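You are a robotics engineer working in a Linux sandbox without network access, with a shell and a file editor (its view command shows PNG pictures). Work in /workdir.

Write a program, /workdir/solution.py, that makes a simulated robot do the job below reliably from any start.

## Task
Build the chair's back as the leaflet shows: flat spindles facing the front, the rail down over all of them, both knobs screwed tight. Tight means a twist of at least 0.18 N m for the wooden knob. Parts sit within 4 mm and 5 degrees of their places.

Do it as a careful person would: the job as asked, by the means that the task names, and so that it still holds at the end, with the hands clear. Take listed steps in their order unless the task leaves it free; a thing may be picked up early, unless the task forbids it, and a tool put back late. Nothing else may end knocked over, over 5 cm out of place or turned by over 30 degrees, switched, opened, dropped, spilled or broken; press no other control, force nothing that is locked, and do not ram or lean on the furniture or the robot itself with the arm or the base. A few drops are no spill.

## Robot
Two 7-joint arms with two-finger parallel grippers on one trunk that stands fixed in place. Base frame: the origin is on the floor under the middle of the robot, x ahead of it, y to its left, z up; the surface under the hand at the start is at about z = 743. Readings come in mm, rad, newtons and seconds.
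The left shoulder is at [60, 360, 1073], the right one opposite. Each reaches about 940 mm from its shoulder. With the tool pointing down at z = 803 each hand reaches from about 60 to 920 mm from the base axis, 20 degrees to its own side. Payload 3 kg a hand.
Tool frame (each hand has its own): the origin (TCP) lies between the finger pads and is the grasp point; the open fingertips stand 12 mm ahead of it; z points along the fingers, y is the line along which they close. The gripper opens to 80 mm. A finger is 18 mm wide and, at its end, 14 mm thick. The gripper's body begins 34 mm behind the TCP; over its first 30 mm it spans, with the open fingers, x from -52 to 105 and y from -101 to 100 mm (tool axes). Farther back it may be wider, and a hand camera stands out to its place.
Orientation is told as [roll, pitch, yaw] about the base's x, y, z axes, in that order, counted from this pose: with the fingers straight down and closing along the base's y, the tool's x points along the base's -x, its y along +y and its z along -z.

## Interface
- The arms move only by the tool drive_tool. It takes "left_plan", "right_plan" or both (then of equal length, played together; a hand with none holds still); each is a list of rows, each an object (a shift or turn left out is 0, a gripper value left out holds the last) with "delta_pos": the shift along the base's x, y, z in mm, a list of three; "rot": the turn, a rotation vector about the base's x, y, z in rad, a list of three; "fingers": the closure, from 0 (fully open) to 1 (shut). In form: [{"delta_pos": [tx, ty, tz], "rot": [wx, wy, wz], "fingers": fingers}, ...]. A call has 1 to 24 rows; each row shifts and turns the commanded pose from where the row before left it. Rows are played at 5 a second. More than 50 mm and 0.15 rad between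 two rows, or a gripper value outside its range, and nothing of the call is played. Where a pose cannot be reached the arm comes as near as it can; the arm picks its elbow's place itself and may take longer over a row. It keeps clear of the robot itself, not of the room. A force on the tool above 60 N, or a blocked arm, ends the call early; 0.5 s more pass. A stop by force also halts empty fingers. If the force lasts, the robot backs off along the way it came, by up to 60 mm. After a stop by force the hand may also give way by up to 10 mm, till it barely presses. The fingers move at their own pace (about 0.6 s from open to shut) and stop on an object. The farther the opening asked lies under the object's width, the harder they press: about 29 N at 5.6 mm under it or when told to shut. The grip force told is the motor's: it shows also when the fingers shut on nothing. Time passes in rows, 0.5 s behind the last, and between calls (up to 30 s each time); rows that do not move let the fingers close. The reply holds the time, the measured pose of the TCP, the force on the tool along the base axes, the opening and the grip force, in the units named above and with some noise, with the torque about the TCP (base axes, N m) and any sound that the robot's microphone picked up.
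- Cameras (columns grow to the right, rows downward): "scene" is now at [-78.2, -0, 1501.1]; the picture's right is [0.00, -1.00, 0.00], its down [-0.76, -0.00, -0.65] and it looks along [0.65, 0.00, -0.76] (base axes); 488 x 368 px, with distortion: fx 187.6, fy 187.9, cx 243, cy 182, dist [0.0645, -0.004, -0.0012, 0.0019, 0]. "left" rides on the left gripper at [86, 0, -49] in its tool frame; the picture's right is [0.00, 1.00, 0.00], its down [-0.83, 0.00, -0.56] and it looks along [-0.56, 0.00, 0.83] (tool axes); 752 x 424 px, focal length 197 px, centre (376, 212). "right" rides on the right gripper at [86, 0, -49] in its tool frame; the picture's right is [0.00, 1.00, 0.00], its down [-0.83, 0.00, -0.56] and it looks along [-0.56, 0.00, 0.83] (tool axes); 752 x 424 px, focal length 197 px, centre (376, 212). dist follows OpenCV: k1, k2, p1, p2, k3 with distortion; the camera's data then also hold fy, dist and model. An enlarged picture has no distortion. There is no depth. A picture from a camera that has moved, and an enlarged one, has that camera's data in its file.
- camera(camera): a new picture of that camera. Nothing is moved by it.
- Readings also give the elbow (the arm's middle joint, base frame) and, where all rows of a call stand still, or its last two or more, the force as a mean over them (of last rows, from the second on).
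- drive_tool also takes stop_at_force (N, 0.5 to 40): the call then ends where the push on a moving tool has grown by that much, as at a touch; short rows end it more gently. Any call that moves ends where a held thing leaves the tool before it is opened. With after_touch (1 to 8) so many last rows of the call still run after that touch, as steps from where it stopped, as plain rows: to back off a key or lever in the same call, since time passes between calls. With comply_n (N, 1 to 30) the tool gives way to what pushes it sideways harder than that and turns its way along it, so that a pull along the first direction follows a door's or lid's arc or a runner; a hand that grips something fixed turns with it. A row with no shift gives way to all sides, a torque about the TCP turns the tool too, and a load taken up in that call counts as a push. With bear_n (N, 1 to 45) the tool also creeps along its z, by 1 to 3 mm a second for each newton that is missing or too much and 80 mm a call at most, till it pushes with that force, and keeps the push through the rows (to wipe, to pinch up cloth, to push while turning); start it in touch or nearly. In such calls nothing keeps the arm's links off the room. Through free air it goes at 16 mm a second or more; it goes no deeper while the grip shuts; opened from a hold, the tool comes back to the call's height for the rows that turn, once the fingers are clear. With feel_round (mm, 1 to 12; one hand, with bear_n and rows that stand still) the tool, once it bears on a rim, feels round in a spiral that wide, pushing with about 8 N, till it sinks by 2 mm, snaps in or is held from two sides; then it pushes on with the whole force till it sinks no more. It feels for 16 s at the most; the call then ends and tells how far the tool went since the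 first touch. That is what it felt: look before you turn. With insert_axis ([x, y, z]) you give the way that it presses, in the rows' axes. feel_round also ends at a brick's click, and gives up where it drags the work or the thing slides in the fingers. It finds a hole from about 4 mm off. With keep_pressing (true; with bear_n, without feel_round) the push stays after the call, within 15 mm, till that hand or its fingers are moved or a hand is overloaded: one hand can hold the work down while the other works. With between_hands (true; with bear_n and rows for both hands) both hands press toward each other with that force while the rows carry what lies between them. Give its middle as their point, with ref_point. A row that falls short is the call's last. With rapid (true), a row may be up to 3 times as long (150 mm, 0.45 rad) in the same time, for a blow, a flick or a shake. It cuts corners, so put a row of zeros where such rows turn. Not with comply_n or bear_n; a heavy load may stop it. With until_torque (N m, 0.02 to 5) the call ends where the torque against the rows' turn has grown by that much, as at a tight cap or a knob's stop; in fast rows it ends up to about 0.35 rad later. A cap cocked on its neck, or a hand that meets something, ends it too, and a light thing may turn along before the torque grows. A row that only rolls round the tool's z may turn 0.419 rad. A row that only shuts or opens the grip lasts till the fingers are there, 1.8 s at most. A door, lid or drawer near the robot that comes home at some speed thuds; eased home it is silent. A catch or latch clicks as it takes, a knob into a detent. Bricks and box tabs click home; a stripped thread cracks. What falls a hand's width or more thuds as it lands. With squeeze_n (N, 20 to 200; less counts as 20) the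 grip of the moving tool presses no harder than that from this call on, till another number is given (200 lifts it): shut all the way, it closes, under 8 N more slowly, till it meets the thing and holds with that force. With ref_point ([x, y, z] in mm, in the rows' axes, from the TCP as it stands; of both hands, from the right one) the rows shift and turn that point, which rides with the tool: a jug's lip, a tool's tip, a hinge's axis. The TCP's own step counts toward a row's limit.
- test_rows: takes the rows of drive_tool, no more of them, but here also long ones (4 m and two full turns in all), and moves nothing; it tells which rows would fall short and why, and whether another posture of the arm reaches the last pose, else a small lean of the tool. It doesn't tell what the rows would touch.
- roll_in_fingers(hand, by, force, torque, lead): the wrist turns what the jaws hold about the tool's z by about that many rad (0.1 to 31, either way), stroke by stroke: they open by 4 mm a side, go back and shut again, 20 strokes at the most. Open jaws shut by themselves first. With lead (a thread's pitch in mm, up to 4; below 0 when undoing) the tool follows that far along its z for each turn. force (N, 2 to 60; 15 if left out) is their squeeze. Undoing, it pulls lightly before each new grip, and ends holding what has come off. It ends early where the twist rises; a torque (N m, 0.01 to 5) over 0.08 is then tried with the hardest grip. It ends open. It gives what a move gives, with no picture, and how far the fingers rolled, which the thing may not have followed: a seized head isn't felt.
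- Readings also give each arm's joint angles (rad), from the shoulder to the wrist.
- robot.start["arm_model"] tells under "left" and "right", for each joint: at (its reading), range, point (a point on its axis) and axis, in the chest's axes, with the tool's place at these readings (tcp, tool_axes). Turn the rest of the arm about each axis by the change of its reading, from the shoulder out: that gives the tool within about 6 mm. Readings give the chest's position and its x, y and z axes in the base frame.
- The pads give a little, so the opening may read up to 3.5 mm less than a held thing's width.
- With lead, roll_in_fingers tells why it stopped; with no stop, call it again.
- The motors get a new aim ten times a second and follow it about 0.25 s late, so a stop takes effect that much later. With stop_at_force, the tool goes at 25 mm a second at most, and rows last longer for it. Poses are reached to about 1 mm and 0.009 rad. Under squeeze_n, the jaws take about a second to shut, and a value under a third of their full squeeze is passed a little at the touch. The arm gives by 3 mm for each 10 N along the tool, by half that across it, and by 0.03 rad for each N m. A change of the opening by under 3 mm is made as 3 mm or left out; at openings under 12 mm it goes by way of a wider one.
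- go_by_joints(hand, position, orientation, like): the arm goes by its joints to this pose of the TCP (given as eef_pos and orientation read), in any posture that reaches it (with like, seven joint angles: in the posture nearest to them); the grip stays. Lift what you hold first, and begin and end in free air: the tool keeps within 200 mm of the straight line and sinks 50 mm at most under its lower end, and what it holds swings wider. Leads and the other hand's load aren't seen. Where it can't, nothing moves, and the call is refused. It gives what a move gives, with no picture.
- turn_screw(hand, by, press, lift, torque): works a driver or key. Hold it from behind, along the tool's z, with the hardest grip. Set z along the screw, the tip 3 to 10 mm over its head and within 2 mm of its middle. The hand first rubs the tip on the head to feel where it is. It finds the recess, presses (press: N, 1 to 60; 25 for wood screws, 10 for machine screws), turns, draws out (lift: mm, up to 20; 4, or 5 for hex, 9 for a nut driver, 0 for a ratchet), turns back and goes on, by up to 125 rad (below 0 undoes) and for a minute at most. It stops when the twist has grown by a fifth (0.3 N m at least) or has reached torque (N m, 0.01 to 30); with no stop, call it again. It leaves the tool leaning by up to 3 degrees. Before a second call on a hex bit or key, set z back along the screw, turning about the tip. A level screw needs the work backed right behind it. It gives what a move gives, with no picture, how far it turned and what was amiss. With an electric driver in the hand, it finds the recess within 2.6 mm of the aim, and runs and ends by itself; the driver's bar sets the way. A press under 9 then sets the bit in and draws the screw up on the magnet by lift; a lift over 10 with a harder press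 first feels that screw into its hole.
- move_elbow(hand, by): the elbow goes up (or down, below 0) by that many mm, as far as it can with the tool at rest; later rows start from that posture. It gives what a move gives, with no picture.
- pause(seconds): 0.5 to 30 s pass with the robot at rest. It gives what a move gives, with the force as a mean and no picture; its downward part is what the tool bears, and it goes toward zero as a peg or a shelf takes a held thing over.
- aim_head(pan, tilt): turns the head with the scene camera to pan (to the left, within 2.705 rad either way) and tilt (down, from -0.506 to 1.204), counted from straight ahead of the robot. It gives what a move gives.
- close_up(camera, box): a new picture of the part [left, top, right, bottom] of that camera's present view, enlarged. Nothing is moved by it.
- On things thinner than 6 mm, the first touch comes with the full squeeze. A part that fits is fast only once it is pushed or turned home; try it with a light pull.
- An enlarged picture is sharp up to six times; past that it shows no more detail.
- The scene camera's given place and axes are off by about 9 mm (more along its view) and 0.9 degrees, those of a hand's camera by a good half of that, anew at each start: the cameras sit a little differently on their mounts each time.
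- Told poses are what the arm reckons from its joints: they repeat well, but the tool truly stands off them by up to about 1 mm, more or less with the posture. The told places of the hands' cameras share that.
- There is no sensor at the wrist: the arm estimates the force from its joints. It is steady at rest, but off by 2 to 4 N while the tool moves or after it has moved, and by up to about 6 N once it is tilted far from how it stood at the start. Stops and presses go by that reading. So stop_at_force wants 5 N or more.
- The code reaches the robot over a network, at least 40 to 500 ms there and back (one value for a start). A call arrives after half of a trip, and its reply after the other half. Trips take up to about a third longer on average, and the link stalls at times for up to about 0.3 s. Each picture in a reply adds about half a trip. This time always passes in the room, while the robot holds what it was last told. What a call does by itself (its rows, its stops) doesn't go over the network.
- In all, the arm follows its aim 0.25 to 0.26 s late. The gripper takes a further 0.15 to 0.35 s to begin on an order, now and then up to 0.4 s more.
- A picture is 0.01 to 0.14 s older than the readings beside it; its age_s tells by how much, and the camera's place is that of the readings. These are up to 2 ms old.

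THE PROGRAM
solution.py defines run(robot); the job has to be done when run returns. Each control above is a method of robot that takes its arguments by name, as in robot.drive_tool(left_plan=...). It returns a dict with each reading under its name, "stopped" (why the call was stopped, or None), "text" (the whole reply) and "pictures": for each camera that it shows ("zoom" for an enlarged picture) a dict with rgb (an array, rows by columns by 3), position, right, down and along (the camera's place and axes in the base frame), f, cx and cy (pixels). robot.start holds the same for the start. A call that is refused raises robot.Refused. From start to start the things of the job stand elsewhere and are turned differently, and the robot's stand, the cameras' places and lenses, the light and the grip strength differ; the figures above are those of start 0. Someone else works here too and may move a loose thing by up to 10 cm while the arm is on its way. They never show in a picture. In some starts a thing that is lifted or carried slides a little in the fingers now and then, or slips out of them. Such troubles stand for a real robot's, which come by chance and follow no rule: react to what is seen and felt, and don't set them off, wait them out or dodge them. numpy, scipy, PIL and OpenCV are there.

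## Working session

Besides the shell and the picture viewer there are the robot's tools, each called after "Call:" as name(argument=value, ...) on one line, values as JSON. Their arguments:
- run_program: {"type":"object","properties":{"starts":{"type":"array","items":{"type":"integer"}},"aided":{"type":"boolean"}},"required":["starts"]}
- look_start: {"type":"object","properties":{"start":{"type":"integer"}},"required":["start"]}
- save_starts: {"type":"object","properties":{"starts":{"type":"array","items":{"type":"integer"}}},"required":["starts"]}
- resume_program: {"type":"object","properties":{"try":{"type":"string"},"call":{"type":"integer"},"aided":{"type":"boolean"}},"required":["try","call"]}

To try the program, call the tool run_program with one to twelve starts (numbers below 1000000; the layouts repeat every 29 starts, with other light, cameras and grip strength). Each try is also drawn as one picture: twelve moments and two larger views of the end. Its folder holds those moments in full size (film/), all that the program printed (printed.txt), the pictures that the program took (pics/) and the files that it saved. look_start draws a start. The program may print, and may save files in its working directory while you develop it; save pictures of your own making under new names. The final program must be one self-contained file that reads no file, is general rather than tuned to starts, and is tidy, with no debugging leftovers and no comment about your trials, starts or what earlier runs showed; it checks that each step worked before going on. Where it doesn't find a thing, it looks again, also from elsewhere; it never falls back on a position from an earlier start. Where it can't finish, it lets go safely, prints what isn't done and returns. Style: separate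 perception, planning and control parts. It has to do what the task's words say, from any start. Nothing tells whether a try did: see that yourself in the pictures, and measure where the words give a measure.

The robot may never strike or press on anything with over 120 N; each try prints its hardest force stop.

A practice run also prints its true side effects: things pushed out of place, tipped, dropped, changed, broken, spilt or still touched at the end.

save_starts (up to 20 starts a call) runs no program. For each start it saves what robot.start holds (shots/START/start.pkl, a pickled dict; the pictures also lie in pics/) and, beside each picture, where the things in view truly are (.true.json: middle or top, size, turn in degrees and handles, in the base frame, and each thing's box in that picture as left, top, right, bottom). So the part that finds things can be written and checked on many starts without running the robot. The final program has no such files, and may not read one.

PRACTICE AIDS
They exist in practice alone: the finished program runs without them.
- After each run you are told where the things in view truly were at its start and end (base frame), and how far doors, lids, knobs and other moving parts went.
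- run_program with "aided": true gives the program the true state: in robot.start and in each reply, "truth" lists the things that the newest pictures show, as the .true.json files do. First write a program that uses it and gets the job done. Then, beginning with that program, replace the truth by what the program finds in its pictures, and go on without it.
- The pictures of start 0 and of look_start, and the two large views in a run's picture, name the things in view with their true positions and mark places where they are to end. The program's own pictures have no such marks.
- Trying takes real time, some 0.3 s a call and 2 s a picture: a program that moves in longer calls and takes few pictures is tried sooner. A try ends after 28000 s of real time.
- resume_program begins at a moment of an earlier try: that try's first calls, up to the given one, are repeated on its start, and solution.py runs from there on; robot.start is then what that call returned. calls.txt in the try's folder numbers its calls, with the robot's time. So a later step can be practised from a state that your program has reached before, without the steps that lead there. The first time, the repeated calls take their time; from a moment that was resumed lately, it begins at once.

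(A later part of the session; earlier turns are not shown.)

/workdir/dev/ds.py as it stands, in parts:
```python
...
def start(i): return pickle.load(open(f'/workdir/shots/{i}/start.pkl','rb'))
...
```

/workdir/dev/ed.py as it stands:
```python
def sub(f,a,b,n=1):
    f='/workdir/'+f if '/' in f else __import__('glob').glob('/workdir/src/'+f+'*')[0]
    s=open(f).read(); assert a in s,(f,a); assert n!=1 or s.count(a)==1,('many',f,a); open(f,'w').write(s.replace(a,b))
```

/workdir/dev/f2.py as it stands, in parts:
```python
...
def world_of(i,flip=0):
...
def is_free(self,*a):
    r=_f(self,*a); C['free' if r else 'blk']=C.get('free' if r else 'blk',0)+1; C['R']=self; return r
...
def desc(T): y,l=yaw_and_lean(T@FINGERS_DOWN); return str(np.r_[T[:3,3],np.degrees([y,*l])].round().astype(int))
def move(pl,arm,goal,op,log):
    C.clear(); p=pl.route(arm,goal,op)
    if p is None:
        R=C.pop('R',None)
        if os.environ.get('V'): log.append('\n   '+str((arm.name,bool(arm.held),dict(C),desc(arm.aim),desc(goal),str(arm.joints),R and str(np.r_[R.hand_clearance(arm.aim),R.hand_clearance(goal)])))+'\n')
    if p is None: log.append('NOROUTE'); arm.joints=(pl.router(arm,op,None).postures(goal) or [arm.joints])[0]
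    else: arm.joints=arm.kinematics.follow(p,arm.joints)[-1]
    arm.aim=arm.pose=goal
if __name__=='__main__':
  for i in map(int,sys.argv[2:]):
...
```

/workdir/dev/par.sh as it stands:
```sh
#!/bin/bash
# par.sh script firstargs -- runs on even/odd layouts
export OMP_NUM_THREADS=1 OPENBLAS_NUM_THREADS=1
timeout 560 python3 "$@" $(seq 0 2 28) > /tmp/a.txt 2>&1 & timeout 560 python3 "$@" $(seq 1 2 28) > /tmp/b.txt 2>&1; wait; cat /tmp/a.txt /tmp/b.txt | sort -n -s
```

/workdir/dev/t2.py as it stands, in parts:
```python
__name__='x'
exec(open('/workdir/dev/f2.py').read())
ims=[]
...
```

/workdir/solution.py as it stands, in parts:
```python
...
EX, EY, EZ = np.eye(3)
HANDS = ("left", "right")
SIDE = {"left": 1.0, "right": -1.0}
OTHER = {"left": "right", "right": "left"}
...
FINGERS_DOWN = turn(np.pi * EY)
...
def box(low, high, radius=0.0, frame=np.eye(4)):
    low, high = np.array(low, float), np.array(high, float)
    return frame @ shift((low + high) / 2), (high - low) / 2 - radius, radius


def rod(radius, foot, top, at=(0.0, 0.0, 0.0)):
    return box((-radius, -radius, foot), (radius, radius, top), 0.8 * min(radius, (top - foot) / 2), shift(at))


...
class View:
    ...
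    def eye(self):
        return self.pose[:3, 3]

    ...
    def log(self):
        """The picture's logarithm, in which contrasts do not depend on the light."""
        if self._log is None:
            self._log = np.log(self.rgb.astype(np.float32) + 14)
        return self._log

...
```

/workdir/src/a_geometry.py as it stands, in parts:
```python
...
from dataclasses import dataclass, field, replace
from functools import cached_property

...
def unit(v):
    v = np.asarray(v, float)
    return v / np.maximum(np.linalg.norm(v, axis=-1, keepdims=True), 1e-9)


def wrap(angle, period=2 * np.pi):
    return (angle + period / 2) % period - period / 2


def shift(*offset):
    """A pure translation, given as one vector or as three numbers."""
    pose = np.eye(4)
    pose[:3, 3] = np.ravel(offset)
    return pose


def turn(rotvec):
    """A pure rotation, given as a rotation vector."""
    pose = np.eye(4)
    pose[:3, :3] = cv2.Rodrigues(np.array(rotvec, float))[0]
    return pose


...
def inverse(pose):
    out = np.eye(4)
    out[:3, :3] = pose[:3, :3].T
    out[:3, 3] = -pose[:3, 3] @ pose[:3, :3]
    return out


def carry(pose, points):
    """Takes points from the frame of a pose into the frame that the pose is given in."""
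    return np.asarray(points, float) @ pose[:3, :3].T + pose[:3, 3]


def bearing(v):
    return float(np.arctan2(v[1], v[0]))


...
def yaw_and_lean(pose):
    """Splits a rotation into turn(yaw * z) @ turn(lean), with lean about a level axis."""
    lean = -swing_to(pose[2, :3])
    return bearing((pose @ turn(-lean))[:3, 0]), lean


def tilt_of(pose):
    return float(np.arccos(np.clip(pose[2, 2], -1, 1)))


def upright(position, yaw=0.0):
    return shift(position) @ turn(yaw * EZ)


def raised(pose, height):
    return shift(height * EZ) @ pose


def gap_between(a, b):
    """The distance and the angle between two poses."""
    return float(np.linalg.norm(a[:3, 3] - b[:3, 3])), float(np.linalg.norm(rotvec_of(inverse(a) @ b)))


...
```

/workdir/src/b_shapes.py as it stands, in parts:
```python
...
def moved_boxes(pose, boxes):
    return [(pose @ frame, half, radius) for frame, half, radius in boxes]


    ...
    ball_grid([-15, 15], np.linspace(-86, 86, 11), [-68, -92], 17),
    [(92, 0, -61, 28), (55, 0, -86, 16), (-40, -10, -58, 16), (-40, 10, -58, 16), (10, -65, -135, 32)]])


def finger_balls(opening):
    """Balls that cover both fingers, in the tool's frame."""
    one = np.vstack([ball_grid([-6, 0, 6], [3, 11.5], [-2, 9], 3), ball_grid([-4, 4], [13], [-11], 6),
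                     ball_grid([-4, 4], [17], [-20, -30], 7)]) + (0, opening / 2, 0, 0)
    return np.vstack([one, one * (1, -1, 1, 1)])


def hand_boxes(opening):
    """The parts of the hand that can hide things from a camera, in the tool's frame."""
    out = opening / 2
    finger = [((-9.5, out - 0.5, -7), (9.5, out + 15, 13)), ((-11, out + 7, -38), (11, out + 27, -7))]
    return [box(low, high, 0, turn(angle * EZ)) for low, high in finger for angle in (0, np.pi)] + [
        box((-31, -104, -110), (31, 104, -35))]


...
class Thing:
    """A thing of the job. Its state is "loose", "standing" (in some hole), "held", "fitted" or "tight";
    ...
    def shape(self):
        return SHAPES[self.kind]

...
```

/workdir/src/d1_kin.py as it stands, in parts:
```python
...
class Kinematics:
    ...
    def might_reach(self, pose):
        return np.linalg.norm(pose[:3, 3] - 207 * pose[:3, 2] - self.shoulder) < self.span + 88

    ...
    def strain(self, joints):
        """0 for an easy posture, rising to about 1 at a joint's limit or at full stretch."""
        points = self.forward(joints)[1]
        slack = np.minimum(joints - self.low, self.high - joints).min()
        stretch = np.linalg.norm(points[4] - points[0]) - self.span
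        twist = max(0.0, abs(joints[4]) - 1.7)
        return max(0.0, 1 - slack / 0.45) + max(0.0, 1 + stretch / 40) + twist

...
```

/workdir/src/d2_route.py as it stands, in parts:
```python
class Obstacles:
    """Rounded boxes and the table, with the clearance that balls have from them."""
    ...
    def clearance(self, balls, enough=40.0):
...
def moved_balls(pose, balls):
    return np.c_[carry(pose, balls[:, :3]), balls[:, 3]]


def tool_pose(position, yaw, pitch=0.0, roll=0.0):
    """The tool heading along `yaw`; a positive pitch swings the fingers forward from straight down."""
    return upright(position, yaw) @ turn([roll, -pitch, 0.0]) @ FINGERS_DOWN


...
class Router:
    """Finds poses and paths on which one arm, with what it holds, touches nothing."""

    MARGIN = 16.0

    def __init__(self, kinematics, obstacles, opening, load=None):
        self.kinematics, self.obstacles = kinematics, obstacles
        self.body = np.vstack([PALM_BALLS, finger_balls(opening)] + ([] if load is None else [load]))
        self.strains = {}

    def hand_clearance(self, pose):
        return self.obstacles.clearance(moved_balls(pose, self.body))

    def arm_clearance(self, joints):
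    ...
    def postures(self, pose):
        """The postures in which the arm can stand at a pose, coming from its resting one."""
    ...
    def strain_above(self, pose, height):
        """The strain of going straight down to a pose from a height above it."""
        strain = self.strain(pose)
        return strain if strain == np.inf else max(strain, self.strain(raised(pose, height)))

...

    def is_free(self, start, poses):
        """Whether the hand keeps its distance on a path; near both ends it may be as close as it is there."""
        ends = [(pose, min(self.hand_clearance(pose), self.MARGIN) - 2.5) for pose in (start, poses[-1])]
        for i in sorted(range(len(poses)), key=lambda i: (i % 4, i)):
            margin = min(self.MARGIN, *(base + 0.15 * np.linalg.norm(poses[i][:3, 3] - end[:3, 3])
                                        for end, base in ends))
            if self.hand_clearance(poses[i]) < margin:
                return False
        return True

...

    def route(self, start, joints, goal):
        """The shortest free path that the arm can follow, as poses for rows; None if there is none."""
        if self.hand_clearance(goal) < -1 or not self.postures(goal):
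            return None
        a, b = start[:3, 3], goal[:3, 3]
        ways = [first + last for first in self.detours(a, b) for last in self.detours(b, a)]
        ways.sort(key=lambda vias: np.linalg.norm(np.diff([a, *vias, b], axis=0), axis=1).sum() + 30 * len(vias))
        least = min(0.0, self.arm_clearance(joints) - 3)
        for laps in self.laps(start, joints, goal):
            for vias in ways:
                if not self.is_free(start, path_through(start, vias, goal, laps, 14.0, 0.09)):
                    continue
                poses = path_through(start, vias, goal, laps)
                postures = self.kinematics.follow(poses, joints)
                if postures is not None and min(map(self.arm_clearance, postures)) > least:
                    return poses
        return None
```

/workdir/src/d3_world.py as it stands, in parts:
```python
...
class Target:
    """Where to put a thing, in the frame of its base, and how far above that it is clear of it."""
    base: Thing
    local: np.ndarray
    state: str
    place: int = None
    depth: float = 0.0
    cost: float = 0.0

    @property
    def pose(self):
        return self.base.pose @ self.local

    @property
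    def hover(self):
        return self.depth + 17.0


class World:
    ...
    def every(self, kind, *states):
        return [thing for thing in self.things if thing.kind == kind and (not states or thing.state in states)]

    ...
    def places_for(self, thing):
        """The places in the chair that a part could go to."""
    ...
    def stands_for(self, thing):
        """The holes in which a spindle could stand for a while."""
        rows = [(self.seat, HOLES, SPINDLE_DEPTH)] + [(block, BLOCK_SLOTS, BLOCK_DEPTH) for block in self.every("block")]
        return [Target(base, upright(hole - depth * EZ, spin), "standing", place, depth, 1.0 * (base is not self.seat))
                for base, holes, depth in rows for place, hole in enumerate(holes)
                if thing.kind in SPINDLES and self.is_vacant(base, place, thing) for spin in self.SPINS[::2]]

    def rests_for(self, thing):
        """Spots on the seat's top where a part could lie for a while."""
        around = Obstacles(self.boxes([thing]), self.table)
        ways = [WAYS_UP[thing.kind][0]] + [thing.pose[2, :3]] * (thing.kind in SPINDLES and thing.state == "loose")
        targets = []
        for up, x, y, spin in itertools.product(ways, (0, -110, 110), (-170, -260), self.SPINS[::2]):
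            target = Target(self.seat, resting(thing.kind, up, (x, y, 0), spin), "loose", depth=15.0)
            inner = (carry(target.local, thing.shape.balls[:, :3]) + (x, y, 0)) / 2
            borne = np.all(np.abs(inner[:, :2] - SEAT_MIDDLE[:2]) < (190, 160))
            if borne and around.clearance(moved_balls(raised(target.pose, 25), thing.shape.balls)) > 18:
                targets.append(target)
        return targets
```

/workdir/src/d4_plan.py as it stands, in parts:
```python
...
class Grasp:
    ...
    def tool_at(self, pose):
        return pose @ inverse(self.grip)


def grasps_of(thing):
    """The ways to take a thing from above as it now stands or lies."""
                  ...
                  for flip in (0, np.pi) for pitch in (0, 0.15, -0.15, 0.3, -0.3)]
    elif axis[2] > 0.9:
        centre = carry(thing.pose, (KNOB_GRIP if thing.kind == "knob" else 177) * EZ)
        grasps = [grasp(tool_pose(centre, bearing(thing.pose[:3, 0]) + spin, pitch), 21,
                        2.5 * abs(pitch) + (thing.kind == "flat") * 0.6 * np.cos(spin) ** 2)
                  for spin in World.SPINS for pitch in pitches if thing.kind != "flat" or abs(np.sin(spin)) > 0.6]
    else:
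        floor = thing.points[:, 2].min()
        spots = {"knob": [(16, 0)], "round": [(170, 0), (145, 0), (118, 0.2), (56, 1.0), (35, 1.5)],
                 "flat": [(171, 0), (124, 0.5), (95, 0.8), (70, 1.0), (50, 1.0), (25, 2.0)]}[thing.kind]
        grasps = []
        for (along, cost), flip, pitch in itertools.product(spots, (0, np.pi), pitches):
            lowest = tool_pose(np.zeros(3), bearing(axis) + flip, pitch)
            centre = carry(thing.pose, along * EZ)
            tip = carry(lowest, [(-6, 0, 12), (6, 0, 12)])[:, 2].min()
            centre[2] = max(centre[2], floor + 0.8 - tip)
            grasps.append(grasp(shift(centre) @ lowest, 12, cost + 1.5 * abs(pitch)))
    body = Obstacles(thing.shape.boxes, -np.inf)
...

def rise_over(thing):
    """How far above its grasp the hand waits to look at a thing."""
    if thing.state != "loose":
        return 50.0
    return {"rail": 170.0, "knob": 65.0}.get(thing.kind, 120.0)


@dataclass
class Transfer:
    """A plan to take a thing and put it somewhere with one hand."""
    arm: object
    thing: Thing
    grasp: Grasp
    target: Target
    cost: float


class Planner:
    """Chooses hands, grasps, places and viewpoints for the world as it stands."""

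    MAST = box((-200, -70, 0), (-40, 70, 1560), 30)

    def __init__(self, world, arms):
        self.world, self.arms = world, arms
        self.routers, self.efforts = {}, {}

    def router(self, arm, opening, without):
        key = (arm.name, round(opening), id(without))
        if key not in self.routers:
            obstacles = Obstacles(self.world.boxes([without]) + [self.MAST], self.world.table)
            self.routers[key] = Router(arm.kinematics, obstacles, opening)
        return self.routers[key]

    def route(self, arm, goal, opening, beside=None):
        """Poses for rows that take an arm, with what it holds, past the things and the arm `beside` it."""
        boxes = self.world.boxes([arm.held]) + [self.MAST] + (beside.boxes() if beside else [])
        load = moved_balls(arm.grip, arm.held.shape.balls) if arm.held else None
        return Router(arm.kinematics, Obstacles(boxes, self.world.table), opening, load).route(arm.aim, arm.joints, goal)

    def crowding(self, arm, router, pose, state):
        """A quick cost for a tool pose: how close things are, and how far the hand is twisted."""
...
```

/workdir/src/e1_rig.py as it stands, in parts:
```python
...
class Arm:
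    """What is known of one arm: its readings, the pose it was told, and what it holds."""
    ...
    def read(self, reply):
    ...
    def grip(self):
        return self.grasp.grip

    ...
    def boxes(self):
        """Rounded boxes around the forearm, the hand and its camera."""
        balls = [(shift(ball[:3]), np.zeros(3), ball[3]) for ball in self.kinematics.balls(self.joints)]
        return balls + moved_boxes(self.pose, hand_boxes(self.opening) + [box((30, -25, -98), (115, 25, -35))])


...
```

View /workdir/view/a.png

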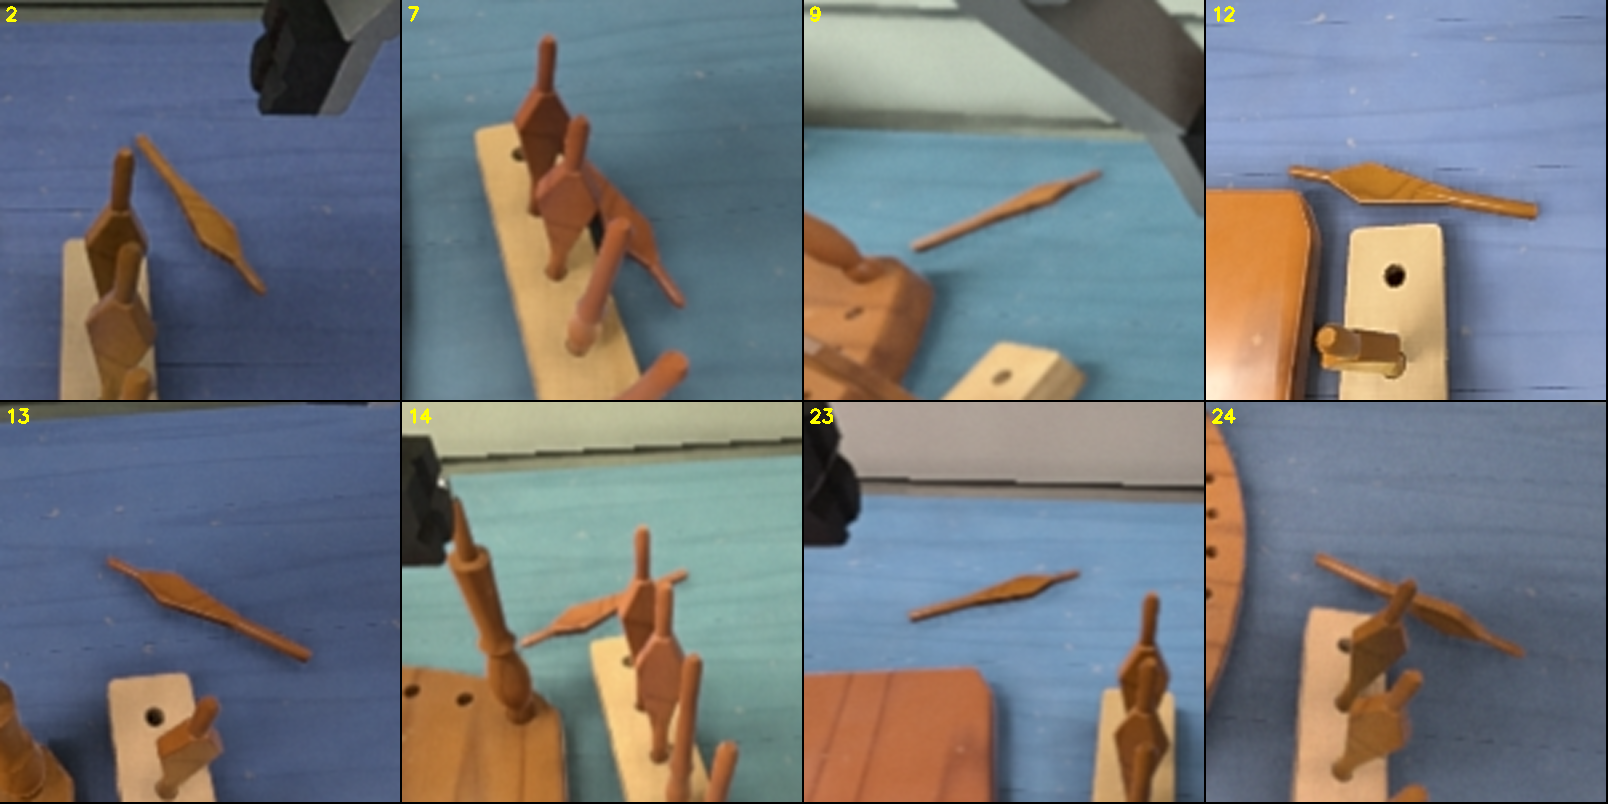

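```bash
cd /workdir && python3 - <<'EOF'
exec(open('dev/ed.py').read())
s=open('src/d4_plan.py').read()
head=s[:s.index('def rise_over')]
open('src/d4_plan.py','w').write(head+'''def rise_over(thing):
    """How far above its grasp the hand waits to look at a thing."""
    if thing.state != "loose":
        return 50.0
    return {"rail": 170.0, "knob": 65.0}.get(thing.kind, 120.0)


@dataclass
class Transfer:
    """A plan to take a thing and bring it somewhere with one hand."""
    arm: object
    thing: Thing
    grasp: Grasp
    target: Target
    cost: float


class Planner:
    """Chooses hands, grasps, places and paths for the world as it stands."""

    MAST = box((-200, -70, 0), (-40, 70, 1560), 30)
    MEETING_POINT = np.array([480.0, 0.0, 1110.0])
    GREATEST_TILT = 1.0

    def __init__(self, world, arms):
        self.world, self.arms = world, arms
        self.fixed = [self.MAST] + [rod(85, -330, 90, arm.kinematics.shoulder) for arm in arms.values()]
        self.routers, self.efforts, self.sequels = {}, {}, {}

    def router(self, arm, opening, without):
        key = (arm.name, round(opening), id(without))
        if key not in self.routers:
            obstacles = Obstacles(self.world.boxes([without]) + self.fixed, self.world.table)
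            self.routers[key] = Router(arm.kinematics, obstacles, opening)
        return self.routers[key]

    def route(self, arm, goal, opening, alone=True):
        """Poses for rows that take an arm and its load past the things and, if it moves alone, the other arm."""
        boxes = self.world.boxes([arm.held]) + self.fixed + alone * self.arms[OTHER[arm.name]].boxes()
        load = moved_balls(arm.grip, arm.held.shape.balls) if arm.held else None
        router = Router(arm.kinematics, Obstacles(boxes, self.world.table), opening, load)
        return router.route(arm.aim, arm.joints, goal, 16.0) or router.route(arm.aim, arm.joints, goal, 6.0)

    def crowding(self, arm, router, pose, state):
        """A quick cost for a tool pose: how close things are, how far the hand is twisted, and past failures."""
        key = (id(router), state, *np.rint(pose[:3] * (50, 50, 50, 0.5)).ravel())
        if key not in self.efforts:
            self.efforts[key] = np.inf
            if arm.kinematics.might_reach(pose) and tilt_of(pose @ FINGERS_DOWN) < self.GREATEST_TILT:
                gap = min(router.hand_clearance(raised(pose, 12 * (state == "loose") + rise)) for rise in (0, 20, 45))
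                heading = yaw_and_lean(pose @ FINGERS_DOWN)[0] - bearing(pose[:3, 3] - arm.kinematics.shoulder)
                across = max(0.0, -SIDE[arm.name] * pose[1, 3]) / 300
                misses = sum(np.less(gap_between(pose, missed), (25, 0.3)).all() for missed in arm.missed)
                if gap >= 2:
                    self.efforts[key] = max(0.0, 11 - gap) / 5 + 0.06 * wrap(heading - 0.6) ** 2 + across + 3 * misses
        return self.efforts[key]

    def transfers(self, thing, targets, stand_in=None, holds=None):
        """Yields the ways to bring a thing to one of the targets, the best first.

        `targets` is a list, or a function that gives one for an arm and a grasp. `stand_in` is the thing
        as it would lie later. `holds` are arms, each with a grasp, that may count as holding it already."""
        source = stand_in or thing
        holds = holds or [(arm, arm.grasp) for arm in self.arms.values() if arm.held is source]
        queue, order = [], itertools.count()
        for arm, grasp in holds or itertools.product(self.arms.values(), grasps_of(source)):
            router = self.router(arm, grasp.opening, thing)
            cost = 0 if holds else self.crowding(arm, router, grasp.tool_at(source.pose), source.state)
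            heapq.heappush(queue, (cost + grasp.cost, next(order), "reach the thing", arm, grasp, None))
        while queue and queue[0][0] < np.inf:
            cost, _, check, arm, grasp, target = heapq.heappop(queue)
            router = self.router(arm, grasp.opening, thing)
            take = grasp.tool_at(source.pose)
            if check == "reach the thing":
                cost += 0 if holds else 2 * router.strain_above(take, rise_over(source))
                heapq.heappush(queue, (cost, next(order), "room at the target", arm, grasp, None))
            elif check == "room at the target":
                for target in targets(arm, grasp) if callable(targets) else targets:
                    put = grasp.tool_at(target.pose)
                    extra = target.cost + self.crowding(arm, router, put, target.state)
                    extra += 0.1 * (1 - put[:3, 0] @ take[:3, 0])
                    heapq.heappush(queue, (cost + extra, next(order), "reach the target", arm, grasp, target))
            elif check == "reach the target":
                cost += 2 * router.strain_above(grasp.tool_at(target.pose), target.hover)
                heapq.heappush(queue, (cost, next(order), None, arm, grasp, target))
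            else:
                yield Transfer(arm, thing, grasp, target, cost)

    def sequels_for(self, spindle, taker):
        """For each hold on a spindle's tenon, the best transfer of the spindle into a hole."""
        if (id(spindle), taker.name) not in self.sequels:
            targets = self.world.places_for(spindle) + self.world.stands_for(spindle)
            grasps = [grasp for grasp in grasps_of(Thing(spindle.kind, np.eye(4))) if grasp.grip[1, 0] > 0.99]
            self.sequels[id(spindle), taker.name] = list(filter(None, (
                next(self.transfers(spindle, targets, holds=[(taker, grasp)]), None) for grasp in grasps)))
        return self.sequels[id(spindle), taker.name]

    def meetings(self, spindle, giver, grasp):
        """Poses in the air at which the other hand can take over, by its tenon, a spindle held by its shaft."""
        taker, giving = self.arms[OTHER[giver.name]], inverse(grasp.grip)
        hand = Obstacles(moved_boxes(giving, hand_boxes(grasp.opening) + [CAMERA_BOX]), -np.inf)
        targets = []
        for sequel, spin in itertools.product(self.sequels_for(spindle, taker), (0, np.pi)):
            hold = replace(sequel.grasp, grip=sequel.grasp.grip @ turn(spin * EZ))
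            router, taking = self.router(taker, hold.opening, spindle), inverse(hold.grip)
            if hand.clearance(moved_balls(taking, router.body)) < 30 or giving[:3, 2] @ taking[:3, 2] > 0.35:
                continue
            across, up = unit(SIDE[taker.name] * (giving - taking)[:3, 2]), -unit((giving + taking)[:3, 2])
            pair = shift((giving + taking)[:3, 3] / 2)
            pair[:3, :3] = np.c_[np.cross(across, up), across, up]
            for yaw in (0, 0.4, -0.4):
                pose = upright(self.MEETING_POINT, yaw) @ inverse(pair)
                cost = sequel.cost + abs(yaw) + self.crowding(taker, router, pose @ taking, "held")
                targets.append(Target(self.world.seat, inverse(self.world.seat.pose) @ pose, "held",
                                      cost=cost + 2 * router.strain(pose @ taking), next_hold=hold))
        return targets

    def direct(self, thing, stand_in=None):
        """The best transfer of a part to its place or, for a spindle that is not upright, to the other hand."""
        source = stand_in or thing
        if thing.kind in SPINDLES and source.state != "standing" and not any(
                arm.held is source and arm.grip[2, 2] < -0.7 for arm in self.arms.values()):
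            return next(self.transfers(thing, partial(self.meetings, thing), stand_in), None)
        return next(self.transfers(thing, self.world.places_for(thing), stand_in), None)

    def by_way_of(self, thing, targets):
        """The best transfer to one of some stopovers from which the thing can then go on."""
        found, tried = [], set()
        for first in self.transfers(thing, targets):
            if len(found) >= 5 or len(tried) >= 40:
                break
            if id(first.target) not in tried:
                tried.add(id(first.target))
                second = self.direct(thing, Thing(thing.kind, first.target.pose, first.target.state))
                if second:
                    found.append(replace(first, cost=first.cost + second.cost))
        return min(found, key=lambda transfer: transfer.cost, default=None)

    def next_transfer(self, things):
        """The next transfer toward getting one of some like parts to its place; None if there is none."""
        options = [transfer for transfer in map(self.direct, things) if transfer]
        for thing, stopovers in itertools.product(things, (self.world.stands_for, self.world.rests_for)):
            if not any(transfer.cost < 5 for transfer in options):
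                options += filter(None, [self.by_way_of(thing, stopovers(thing))])
        return min(options, key=lambda transfer: transfer.cost - 3 * (transfer.thing.base in (None, self.world.seat)),
                   default=None)

    def screwing(self, knob):
        """The arm, the middle pose of the tool and the half sweep for turning a knob; None if neither reaches."""
        centre = carry(knob.pose, KNOB_GRIP * EZ)
        for pitch, sweep in ((0, 1.9), (0, 1.2), (0.15, 0.9), (0.3, 0.8), (0.5, 0.7), (0.7, 0.55), (0.85, 0.4)):
            options = []
            for arm in self.arms.values():
                router = self.router(arm, 50, knob)
                heading = bearing(centre - arm.kinematics.shoulder) + 0.7 * (pitch == 0)
                poses = [tool_pose(centre, heading + share * sweep, pitch) for share in (0, -1, 1, -0.5, 0.5)]
                cost = max(self.crowding(arm, router, pose, "loose") for pose in poses)
                if cost < np.inf:
                    options.append((cost + 2 * max(router.strain_above(pose, 45) for pose in poses), arm, poses[0]))
            cost, arm, pose = min(options, key=lambda option: option[0], default=(np.inf, None, None))
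            if cost < np.inf:
                return arm, pose, sweep
        return None


''')
sub('a_','from functools import cached_property','from functools import cached_property, partial')
sub('b_','def finger_balls','CAMERA_BOX = box((30, -25, -98), (115, 25, -35))\n\n\ndef finger_balls')
sub('b_','(10, -65, -135, 32)]])\n\n\n','(10, -65, -135, 32)]])\n')
sub('e1','[box((30, -25, -98), (115, 25, -35))]','[CAMERA_BOX]')
sub('d3','''    """Where to put a thing, in the frame of its base, and how far above that it is clear of it."""''','''    """Where to bring a thing, in the frame of its base. `depth` is how far it sinks into or over the base;
    `next_hold` is the grasp with which the other hand takes it over there."""''')
sub('d3','''    cost: float = 0.0
''','''    cost: float = 0.0
    next_hold: object = None
''')
sub('d3','''"standing", place, depth, 1.0 * (base is not self.seat))''','''"standing", place, depth, 2.5 + (base is not self.seat))''')
sub('d3','''"loose", depth=15.0)''','''"loose", depth=15.0, cost=2.5)''')
sub('d4','''{"knob": [(16, 0)], "round": [(170, 0), (145, 0), (118, 0.2), (56, 1.0), (35, 1.5)],
                 "flat": [(171, 0), (124, 0.5), (95, 0.8), (70, 1.0), (50, 1.0), (25, 2.0)]}''','''{"knob": [(16, 0)], "round": [(55, 0), (16, 0.7), (115, 0), (145, 0.3), (170, 0.7)],
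                 "flat": [(48, 0), (20, 0.7), (80, 0.8), (112, 0.8), (145, 1.2), (171, 0.5)]}''')
sub('d2','''    MARGIN = 16.0

''','')
sub('d2','''    def is_free(self, start, poses):''','''    def is_free(self, start, poses, margin):''')
sub('d2','''min(self.hand_clearance(pose), self.MARGIN) - 2.5)''','''min(self.hand_clearance(pose), margin) - 2.5)''')
sub('d2','''            margin = min(self.MARGIN, *(base + 0.15 * np.linalg.norm(poses[i][:3, 3] - end[:3, 3])
                                        for end, base in ends))
            if self.hand_clearance(poses[i]) < margin:''','''            needed = min(margin, *(base + 0.15 * np.linalg.norm(poses[i][:3, 3] - end[:3, 3]) for end, base in ends))
            if self.hand_clearance(poses[i]) < needed:''')
sub('d2','def route(self, start, joints, goal):','def route(self, start, joints, goal, margin):')
sub('d2','laps, 14.0, 0.09)):','laps, 14.0, 0.09), margin):')
s=open('dev/f2.py').read()
s=s[:s.index("if __name__")]+'''
IDLE={h:tool_pose((420,SIDE[h]*600,1180),-1.1*SIDE[h],0.2) for h in HANDS}
if __name__=='__main__':
  for i in map(int,sys.argv[2:]):
    w=world_of(i,int(sys.argv[1])); arms={h:Arm(h,start(i)) for h in HANDS}; log=[]; t0=time.time()
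    def clear(arm):
        o=arms[OTHER[arm.name]]
        if gap_between(o.aim,IDLE[o.name])[0]>1: move(Planner(w,arms),o,IDLE[o.name],40,log)
    for kind in ('flat','round','rail','knob'):
        n=0
        while w.every(kind,'loose','standing','held'):
            pl=Planner(w,arms); c=w.every(kind,'held') or w.every(kind,'loose','standing'); t=pl.next_transfer(c); n+=1
            if not t or n>16:
                log.append(kind.upper()+'!!'); x=c[0]; g=w.places_for(x)[0]; x.pose,x.state,x.base,x.place=g.pose,g.state,g.base,g.place
                for a in arms.values(): a.held=None
                continue
            x=t.thing; take=t.grasp.tool_at(x.pose); a=t.arm; g=t.target; clear(a)
            if x.state!='held':
                if t.cost>1.5 or x.state=='loose' or g.state!='fitted': log.append('%s%s%s%s>%s%s:%.1f'%(kind[:2],'%d_%d'%(n,inverse(t.grasp.grip)[2,3]) if x.state=='loose' and kind=='flat' else '',t.arm.name[0].upper(),'p%.0f'%(10*tilt_of(take@FINGERS_DOWN)) if tilt_of(take@FINGERS_DOWN)>.1 else '',g.state[0] if g.state!='fitted' else '',g.place if g.place is not None else '',t.cost))
                move(pl,a,raised(take,rise_over(x)),t.grasp.opening,log); a.held,a.grasp=x,replace(t.grasp,cost=0); a.aim=a.pose=raised(take,45); x.state,x.base,x.place='held',None,None; x.pose=raised(x.pose,45)
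            elif g.state=='held':
                b=arms[OTHER[a.name]]; move(pl,a,t.grasp.tool_at(g.pose),t.grasp.width,log); x.pose=g.pose; a.opening=12
                move(pl,b,g.next_hold.tool_at(g.pose@shift(50*EZ)),30,log); b.held,b.grasp=x,replace(g.next_hold,cost=0); a.held=None; b.aim=b.pose=g.next_hold.tool_at(g.pose); a.aim=a.pose=a.aim@shift(-50*EZ)
                if os.environ.get('V'): log.append('\\n meet '+desc(a.aim)+str(a.joints)+desc(b.aim)+str(b.joints)+'\\n')
            else:
                move(pl,a,raised(t.grasp.tool_at(g.pose),g.hover),t.grasp.width,log); a.held=None; a.aim=a.pose=raised(t.grasp.tool_at(g.pose),50)
                if g.state=='standing': log.append('s%d'%g.place)
                x.pose,x.state,x.base,x.place=g.pose,g.state,g.base,g.place
    for k in w.every('knob'):
        r=Planner(w,arms).screwing(k); log.append('sc%s%.1f'%(r[0].name[0].upper(),r[2]) if r else 'SCREW!!')
    print(i,'%.0fs'%(time.time()-t0),*log,flush=True)
'''
open('dev/f2.py','w').write(s)
EOF
time bash dev/par.sh dev/f2.py 0
```

```text
0 7s raL>0:0.0 knL>1:0.0 knLp5>0:1.4 scR1.9 scL1.9
1 9s raL>l:3.3 raRp2>0:0.5 knL>0:0.0 knLp5>1:4.4 scR1.9 scL1.9
2 14s fl1_47R>h:1.2 roL>4:1.5 roRp3>0:1.6 roL>6:1.8 roRp6>2:2.1 raLp2>0:0.8 knL>1:0.0 knR>0:1.1 scR1.9 scR1.9
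3 11s fl1_48R>h:0.7 raL>0:0.2 knL>1:0.0 knLp5>0:1.5 scR1.9 scR1.9
4 11s fl1_48Rp5>h:2.6 roRp6>6:1.5 raL>0:0.5 knL>0:0.0 knRp3>1:1.9 scR1.9 scR1.9
5 11s fl1_48R>h:0.7 roRp5>0:1.6 raL>0:0.0 knL>0:0.0 knRp3>1:1.8 scR0.8 scR1.9
6 9s fl1_48R>h:1.3 raL>0:1.1 knL>1:0.1 knLp5>0:1.5 scL1.2 scR1.9
7 14s fl5_48Rp3>h:2.5 roRp3>2:1.8 roLp3>0:2.3 raL>0:0.5 knL>0:0.0 knLp5>1:2.3 scR1.9 scL1.2
8 10s fl1_47Rp3>h:1.5 raL>0:0.3 knL>0:0.0 knRp3>1:1.9 scR1.9 scR1.9
9 11s fl5_80Lp5>h:4.3 raL>0:0.1 knL>0:0.0 knL>1:0.2 scR1.9 scR1.9
10 9s fl1_48R>h:1.7 raL>0:1.1 knL>1:0.1 knLp3>0:1.8 scR0.9 scR1.9
11 9s fl1_48Rp3>h:2.6 roRp6>6:1.7 raR>0:0.8 knL>0:0.0 knR>1:0.8 scR1.9 scR1.9
12 15s fl1_20Rp3>h:1.8 flRp3>1:1.5 roLp3>6:1.9 roL>0:2.2 raLp2>0:1.6 knLp3>1:0.8 knLp5>0:2.2 scR1.9 scR1.9
13 11s fl1_48Rp3>h:1.1 roL>6:1.5 raL>0:0.6 knL>0:0.0 knRp3>1:1.9 scR1.9 scR1.9
14 10s fl1_48R>h:1.0 raL>0:0.6 knL>0:0.0 knR>1:1.0 scR1.9 scR1.9
15 8s raRp2>0:3.0 knL>0:0.0 knRp5>1:3.4 scR1.9 scL1.9
16 10s raL>0:0.0 knL>0:0.1 knLp5>1:1.9 scL0.7 scR1.9
17 10s fl1_48Rp3>h:1.8 raL>0:0.5 knL>0:0.0 knR>1:1.7 scR1.9 scR1.9
18 10s fl1_48R>h:1.1 roRp6>6:1.8 raL>0:0.7 knL>0:0.0 knR>1:1.0 scR1.9 scR1.9
19 25s roRp6>0:1.6 raL>l:3.1 raR>0:0.6 knL>1:0.4 knL>l:6.0 knRp6>0:3.5 SCREW!! scR1.9
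20 10s roRp5>2:1.8 roRp5>0:2.4 raL>0:0.1 knL>0:0.0 knR>1:1.0 scR1.9 scR1.9
21 9s raL>0:1.2 knL>1:0.6 knLp5>0:2.6 scR1.9 scR1.9
22 12s fl1_47Rp3>h:3.5 roRp3>6:1.8 raL>0:0.0 knLp3>0:1.1 knLp5>1:2.0 scL1.9 scR1.9
23 12s fl1_47Rp3>h:2.2 roRp5>0:1.5 raL>0:2.2 knL>1:0.0 knR>0:1.5 scR1.9 scR1.9
24 18s fl5_48R>h:4.8 s5 roRp6>0:1.7 roRp6>2:2.0 roRp6>4:2.6 roLp3>6:4.7 raR>0:0.8 knR>0:0.9 knL>1:0.9 scR1.9 scR1.9
25 11s roRp5>4:1.5 raL>0:1.1 knL>1:0.5 knLp3>0:1.7 scR1.9 scR1.9
26 14s fl1_48Rp3>h:2.3 roL>6:1.7 raLp2>0:2.0 knL>1:0.6 knRp3>0:3.1 scR1.9 scR1.9
27 8s raR>0:1.1 knL>1:0.8 knR>0:1.0 scR1.9 scR1.9
28 11s fl1_80Rp3>h:2.0 flRp3>1:1.6 raL>0:0.5 knL>0:0.1 knLp5>1:2.7 scR1.9 scL1.2
real	2m51.592s
user	5m26.783s
sys	0m0.198s
```

```bash
cd /workdir && cat > dev/t3.py <<'EOF'
__name__='x'
exec(open('/workdir/dev/f2.py').read())
i=0;w=world_of(i); arms={h:Arm(h,start(i)) for h in HANDS}; pl=Planner(w,arms)
for k in w.every('knob'):
    a=arms['left']; r=pl.router(a,51,k)
    for g in grasps_of(k)[:20]:
        T=g.tool_at(k.pose); print(desc(T),round(g.cost,2),round(pl.crowding(a,r,T,'loose'),2),round(r.strain(T),2),round(r.strain(raised(T,65)),2),r.postures(T))
    break
for k in w.every('knob'):
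    t=pl.direct(k); print(k.middle,t.cost,desc(t.grasp.tool_at(k.pose)),desc(t.grasp.tool_at(t.target.pose)))
EOF
python3 dev/t3.py
```

```text
[389 404 762   0   0   0   0] 0.0 0.03 0.64 0.76 [array([-0.12,  0.28,  0.01,  2.87,  0.07, -0.01, -0.19])]
[389 404 762   0   0 -16   0] 0.7 0.03 inf inf []
[389 404 761   0   0  16   0] 0.7 0.03 0.28 0.36 [array([-0.02,  0.29, -0.09,  2.71, -0.01,  0.42, -0.1 ])]
[389 404 762   0   0 -32   0] 1.38 0.95 inf inf []
[389 404 762   0   0  32   0] 1.38 0.03 0.0 0.0 [array([-0.01,  0.38, -0.09,  2.52, -0.03,  0.79, -0.08])]
[389 404 762  15   0   0   0] 0.0 0.01 0.64 0.76 [array([-0.12,  0.28,  0.01,  2.87,  0.08, -0.01,  0.07])]
[389 404 762  15   0 -16   0] 0.7 0.01 inf inf []
[389 404 762  15   0  16   0] 0.7 0.01 0.28 0.36 [array([-0.04,  0.29, -0.08,  2.71,  0.15,  0.43, -0.  ])]
[389 404 761  15   0 -32   0] 1.38 0.93 inf inf []
[389 404 762  15   0  32   0] 1.38 0.01 0.0 0.0 [array([-0.05,  0.38, -0.09,  2.52,  0.13,  0.8 , -0.  ])]
[389 404 762  30   0   0   0] 0.0 0.0 0.64 0.76 [array([-0.12,  0.28,  0.01,  2.87,  0.08, -0.01,  0.33])]
[389 404 762  30   0 -16   0] 0.7 0.0 inf inf []
[389 404 762  30   0  16   0] 0.7 0.0 0.28 0.38 [array([-0.06,  0.29, -0.06,  2.71,  0.31,  0.42,  0.1 ])]
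[389 404 762  30   0 -32   0] 1.38 0.92 inf inf []
[389 404 762  30   0  32   0] 1.38 0.0 0.0 0.0 [array([-0.08,  0.37, -0.1 ,  2.54,  0.3 ,  0.79,  0.07])]
[389 404 762  45   0   0   0] 0.0 0.0 0.64 0.76 [array([-0.12,  0.28,  0.01,  2.87,  0.09, -0.01,  0.59])]
[389 404 762  45   0 -16   0] 0.7 0.0 inf 0.8 []
[389 404 762  45   0  16   0] 0.7 0.0 0.3 0.42 [array([-0.08,  0.28, -0.05,  2.72,  0.49,  0.4 ,  0.19])]
[389 404 762  45   0 -32   0] 1.38 0.92 inf inf []
[389 404 762  45   0  32   0] 1.38 0.0 0.0 0.04 [array([-0.11,  0.36, -0.1 ,  2.56,  0.48,  0.76,  0.13])]
[389. 404. 757.] 1.3796131538718444 [389 404 762  30   0  32   0] [668 123 988  20   0  32   0]
[613. 407. 757.] 0.003959921647280126 [613 407 762  30   0   0   0] [668 123 988  20   0   0   0]
```

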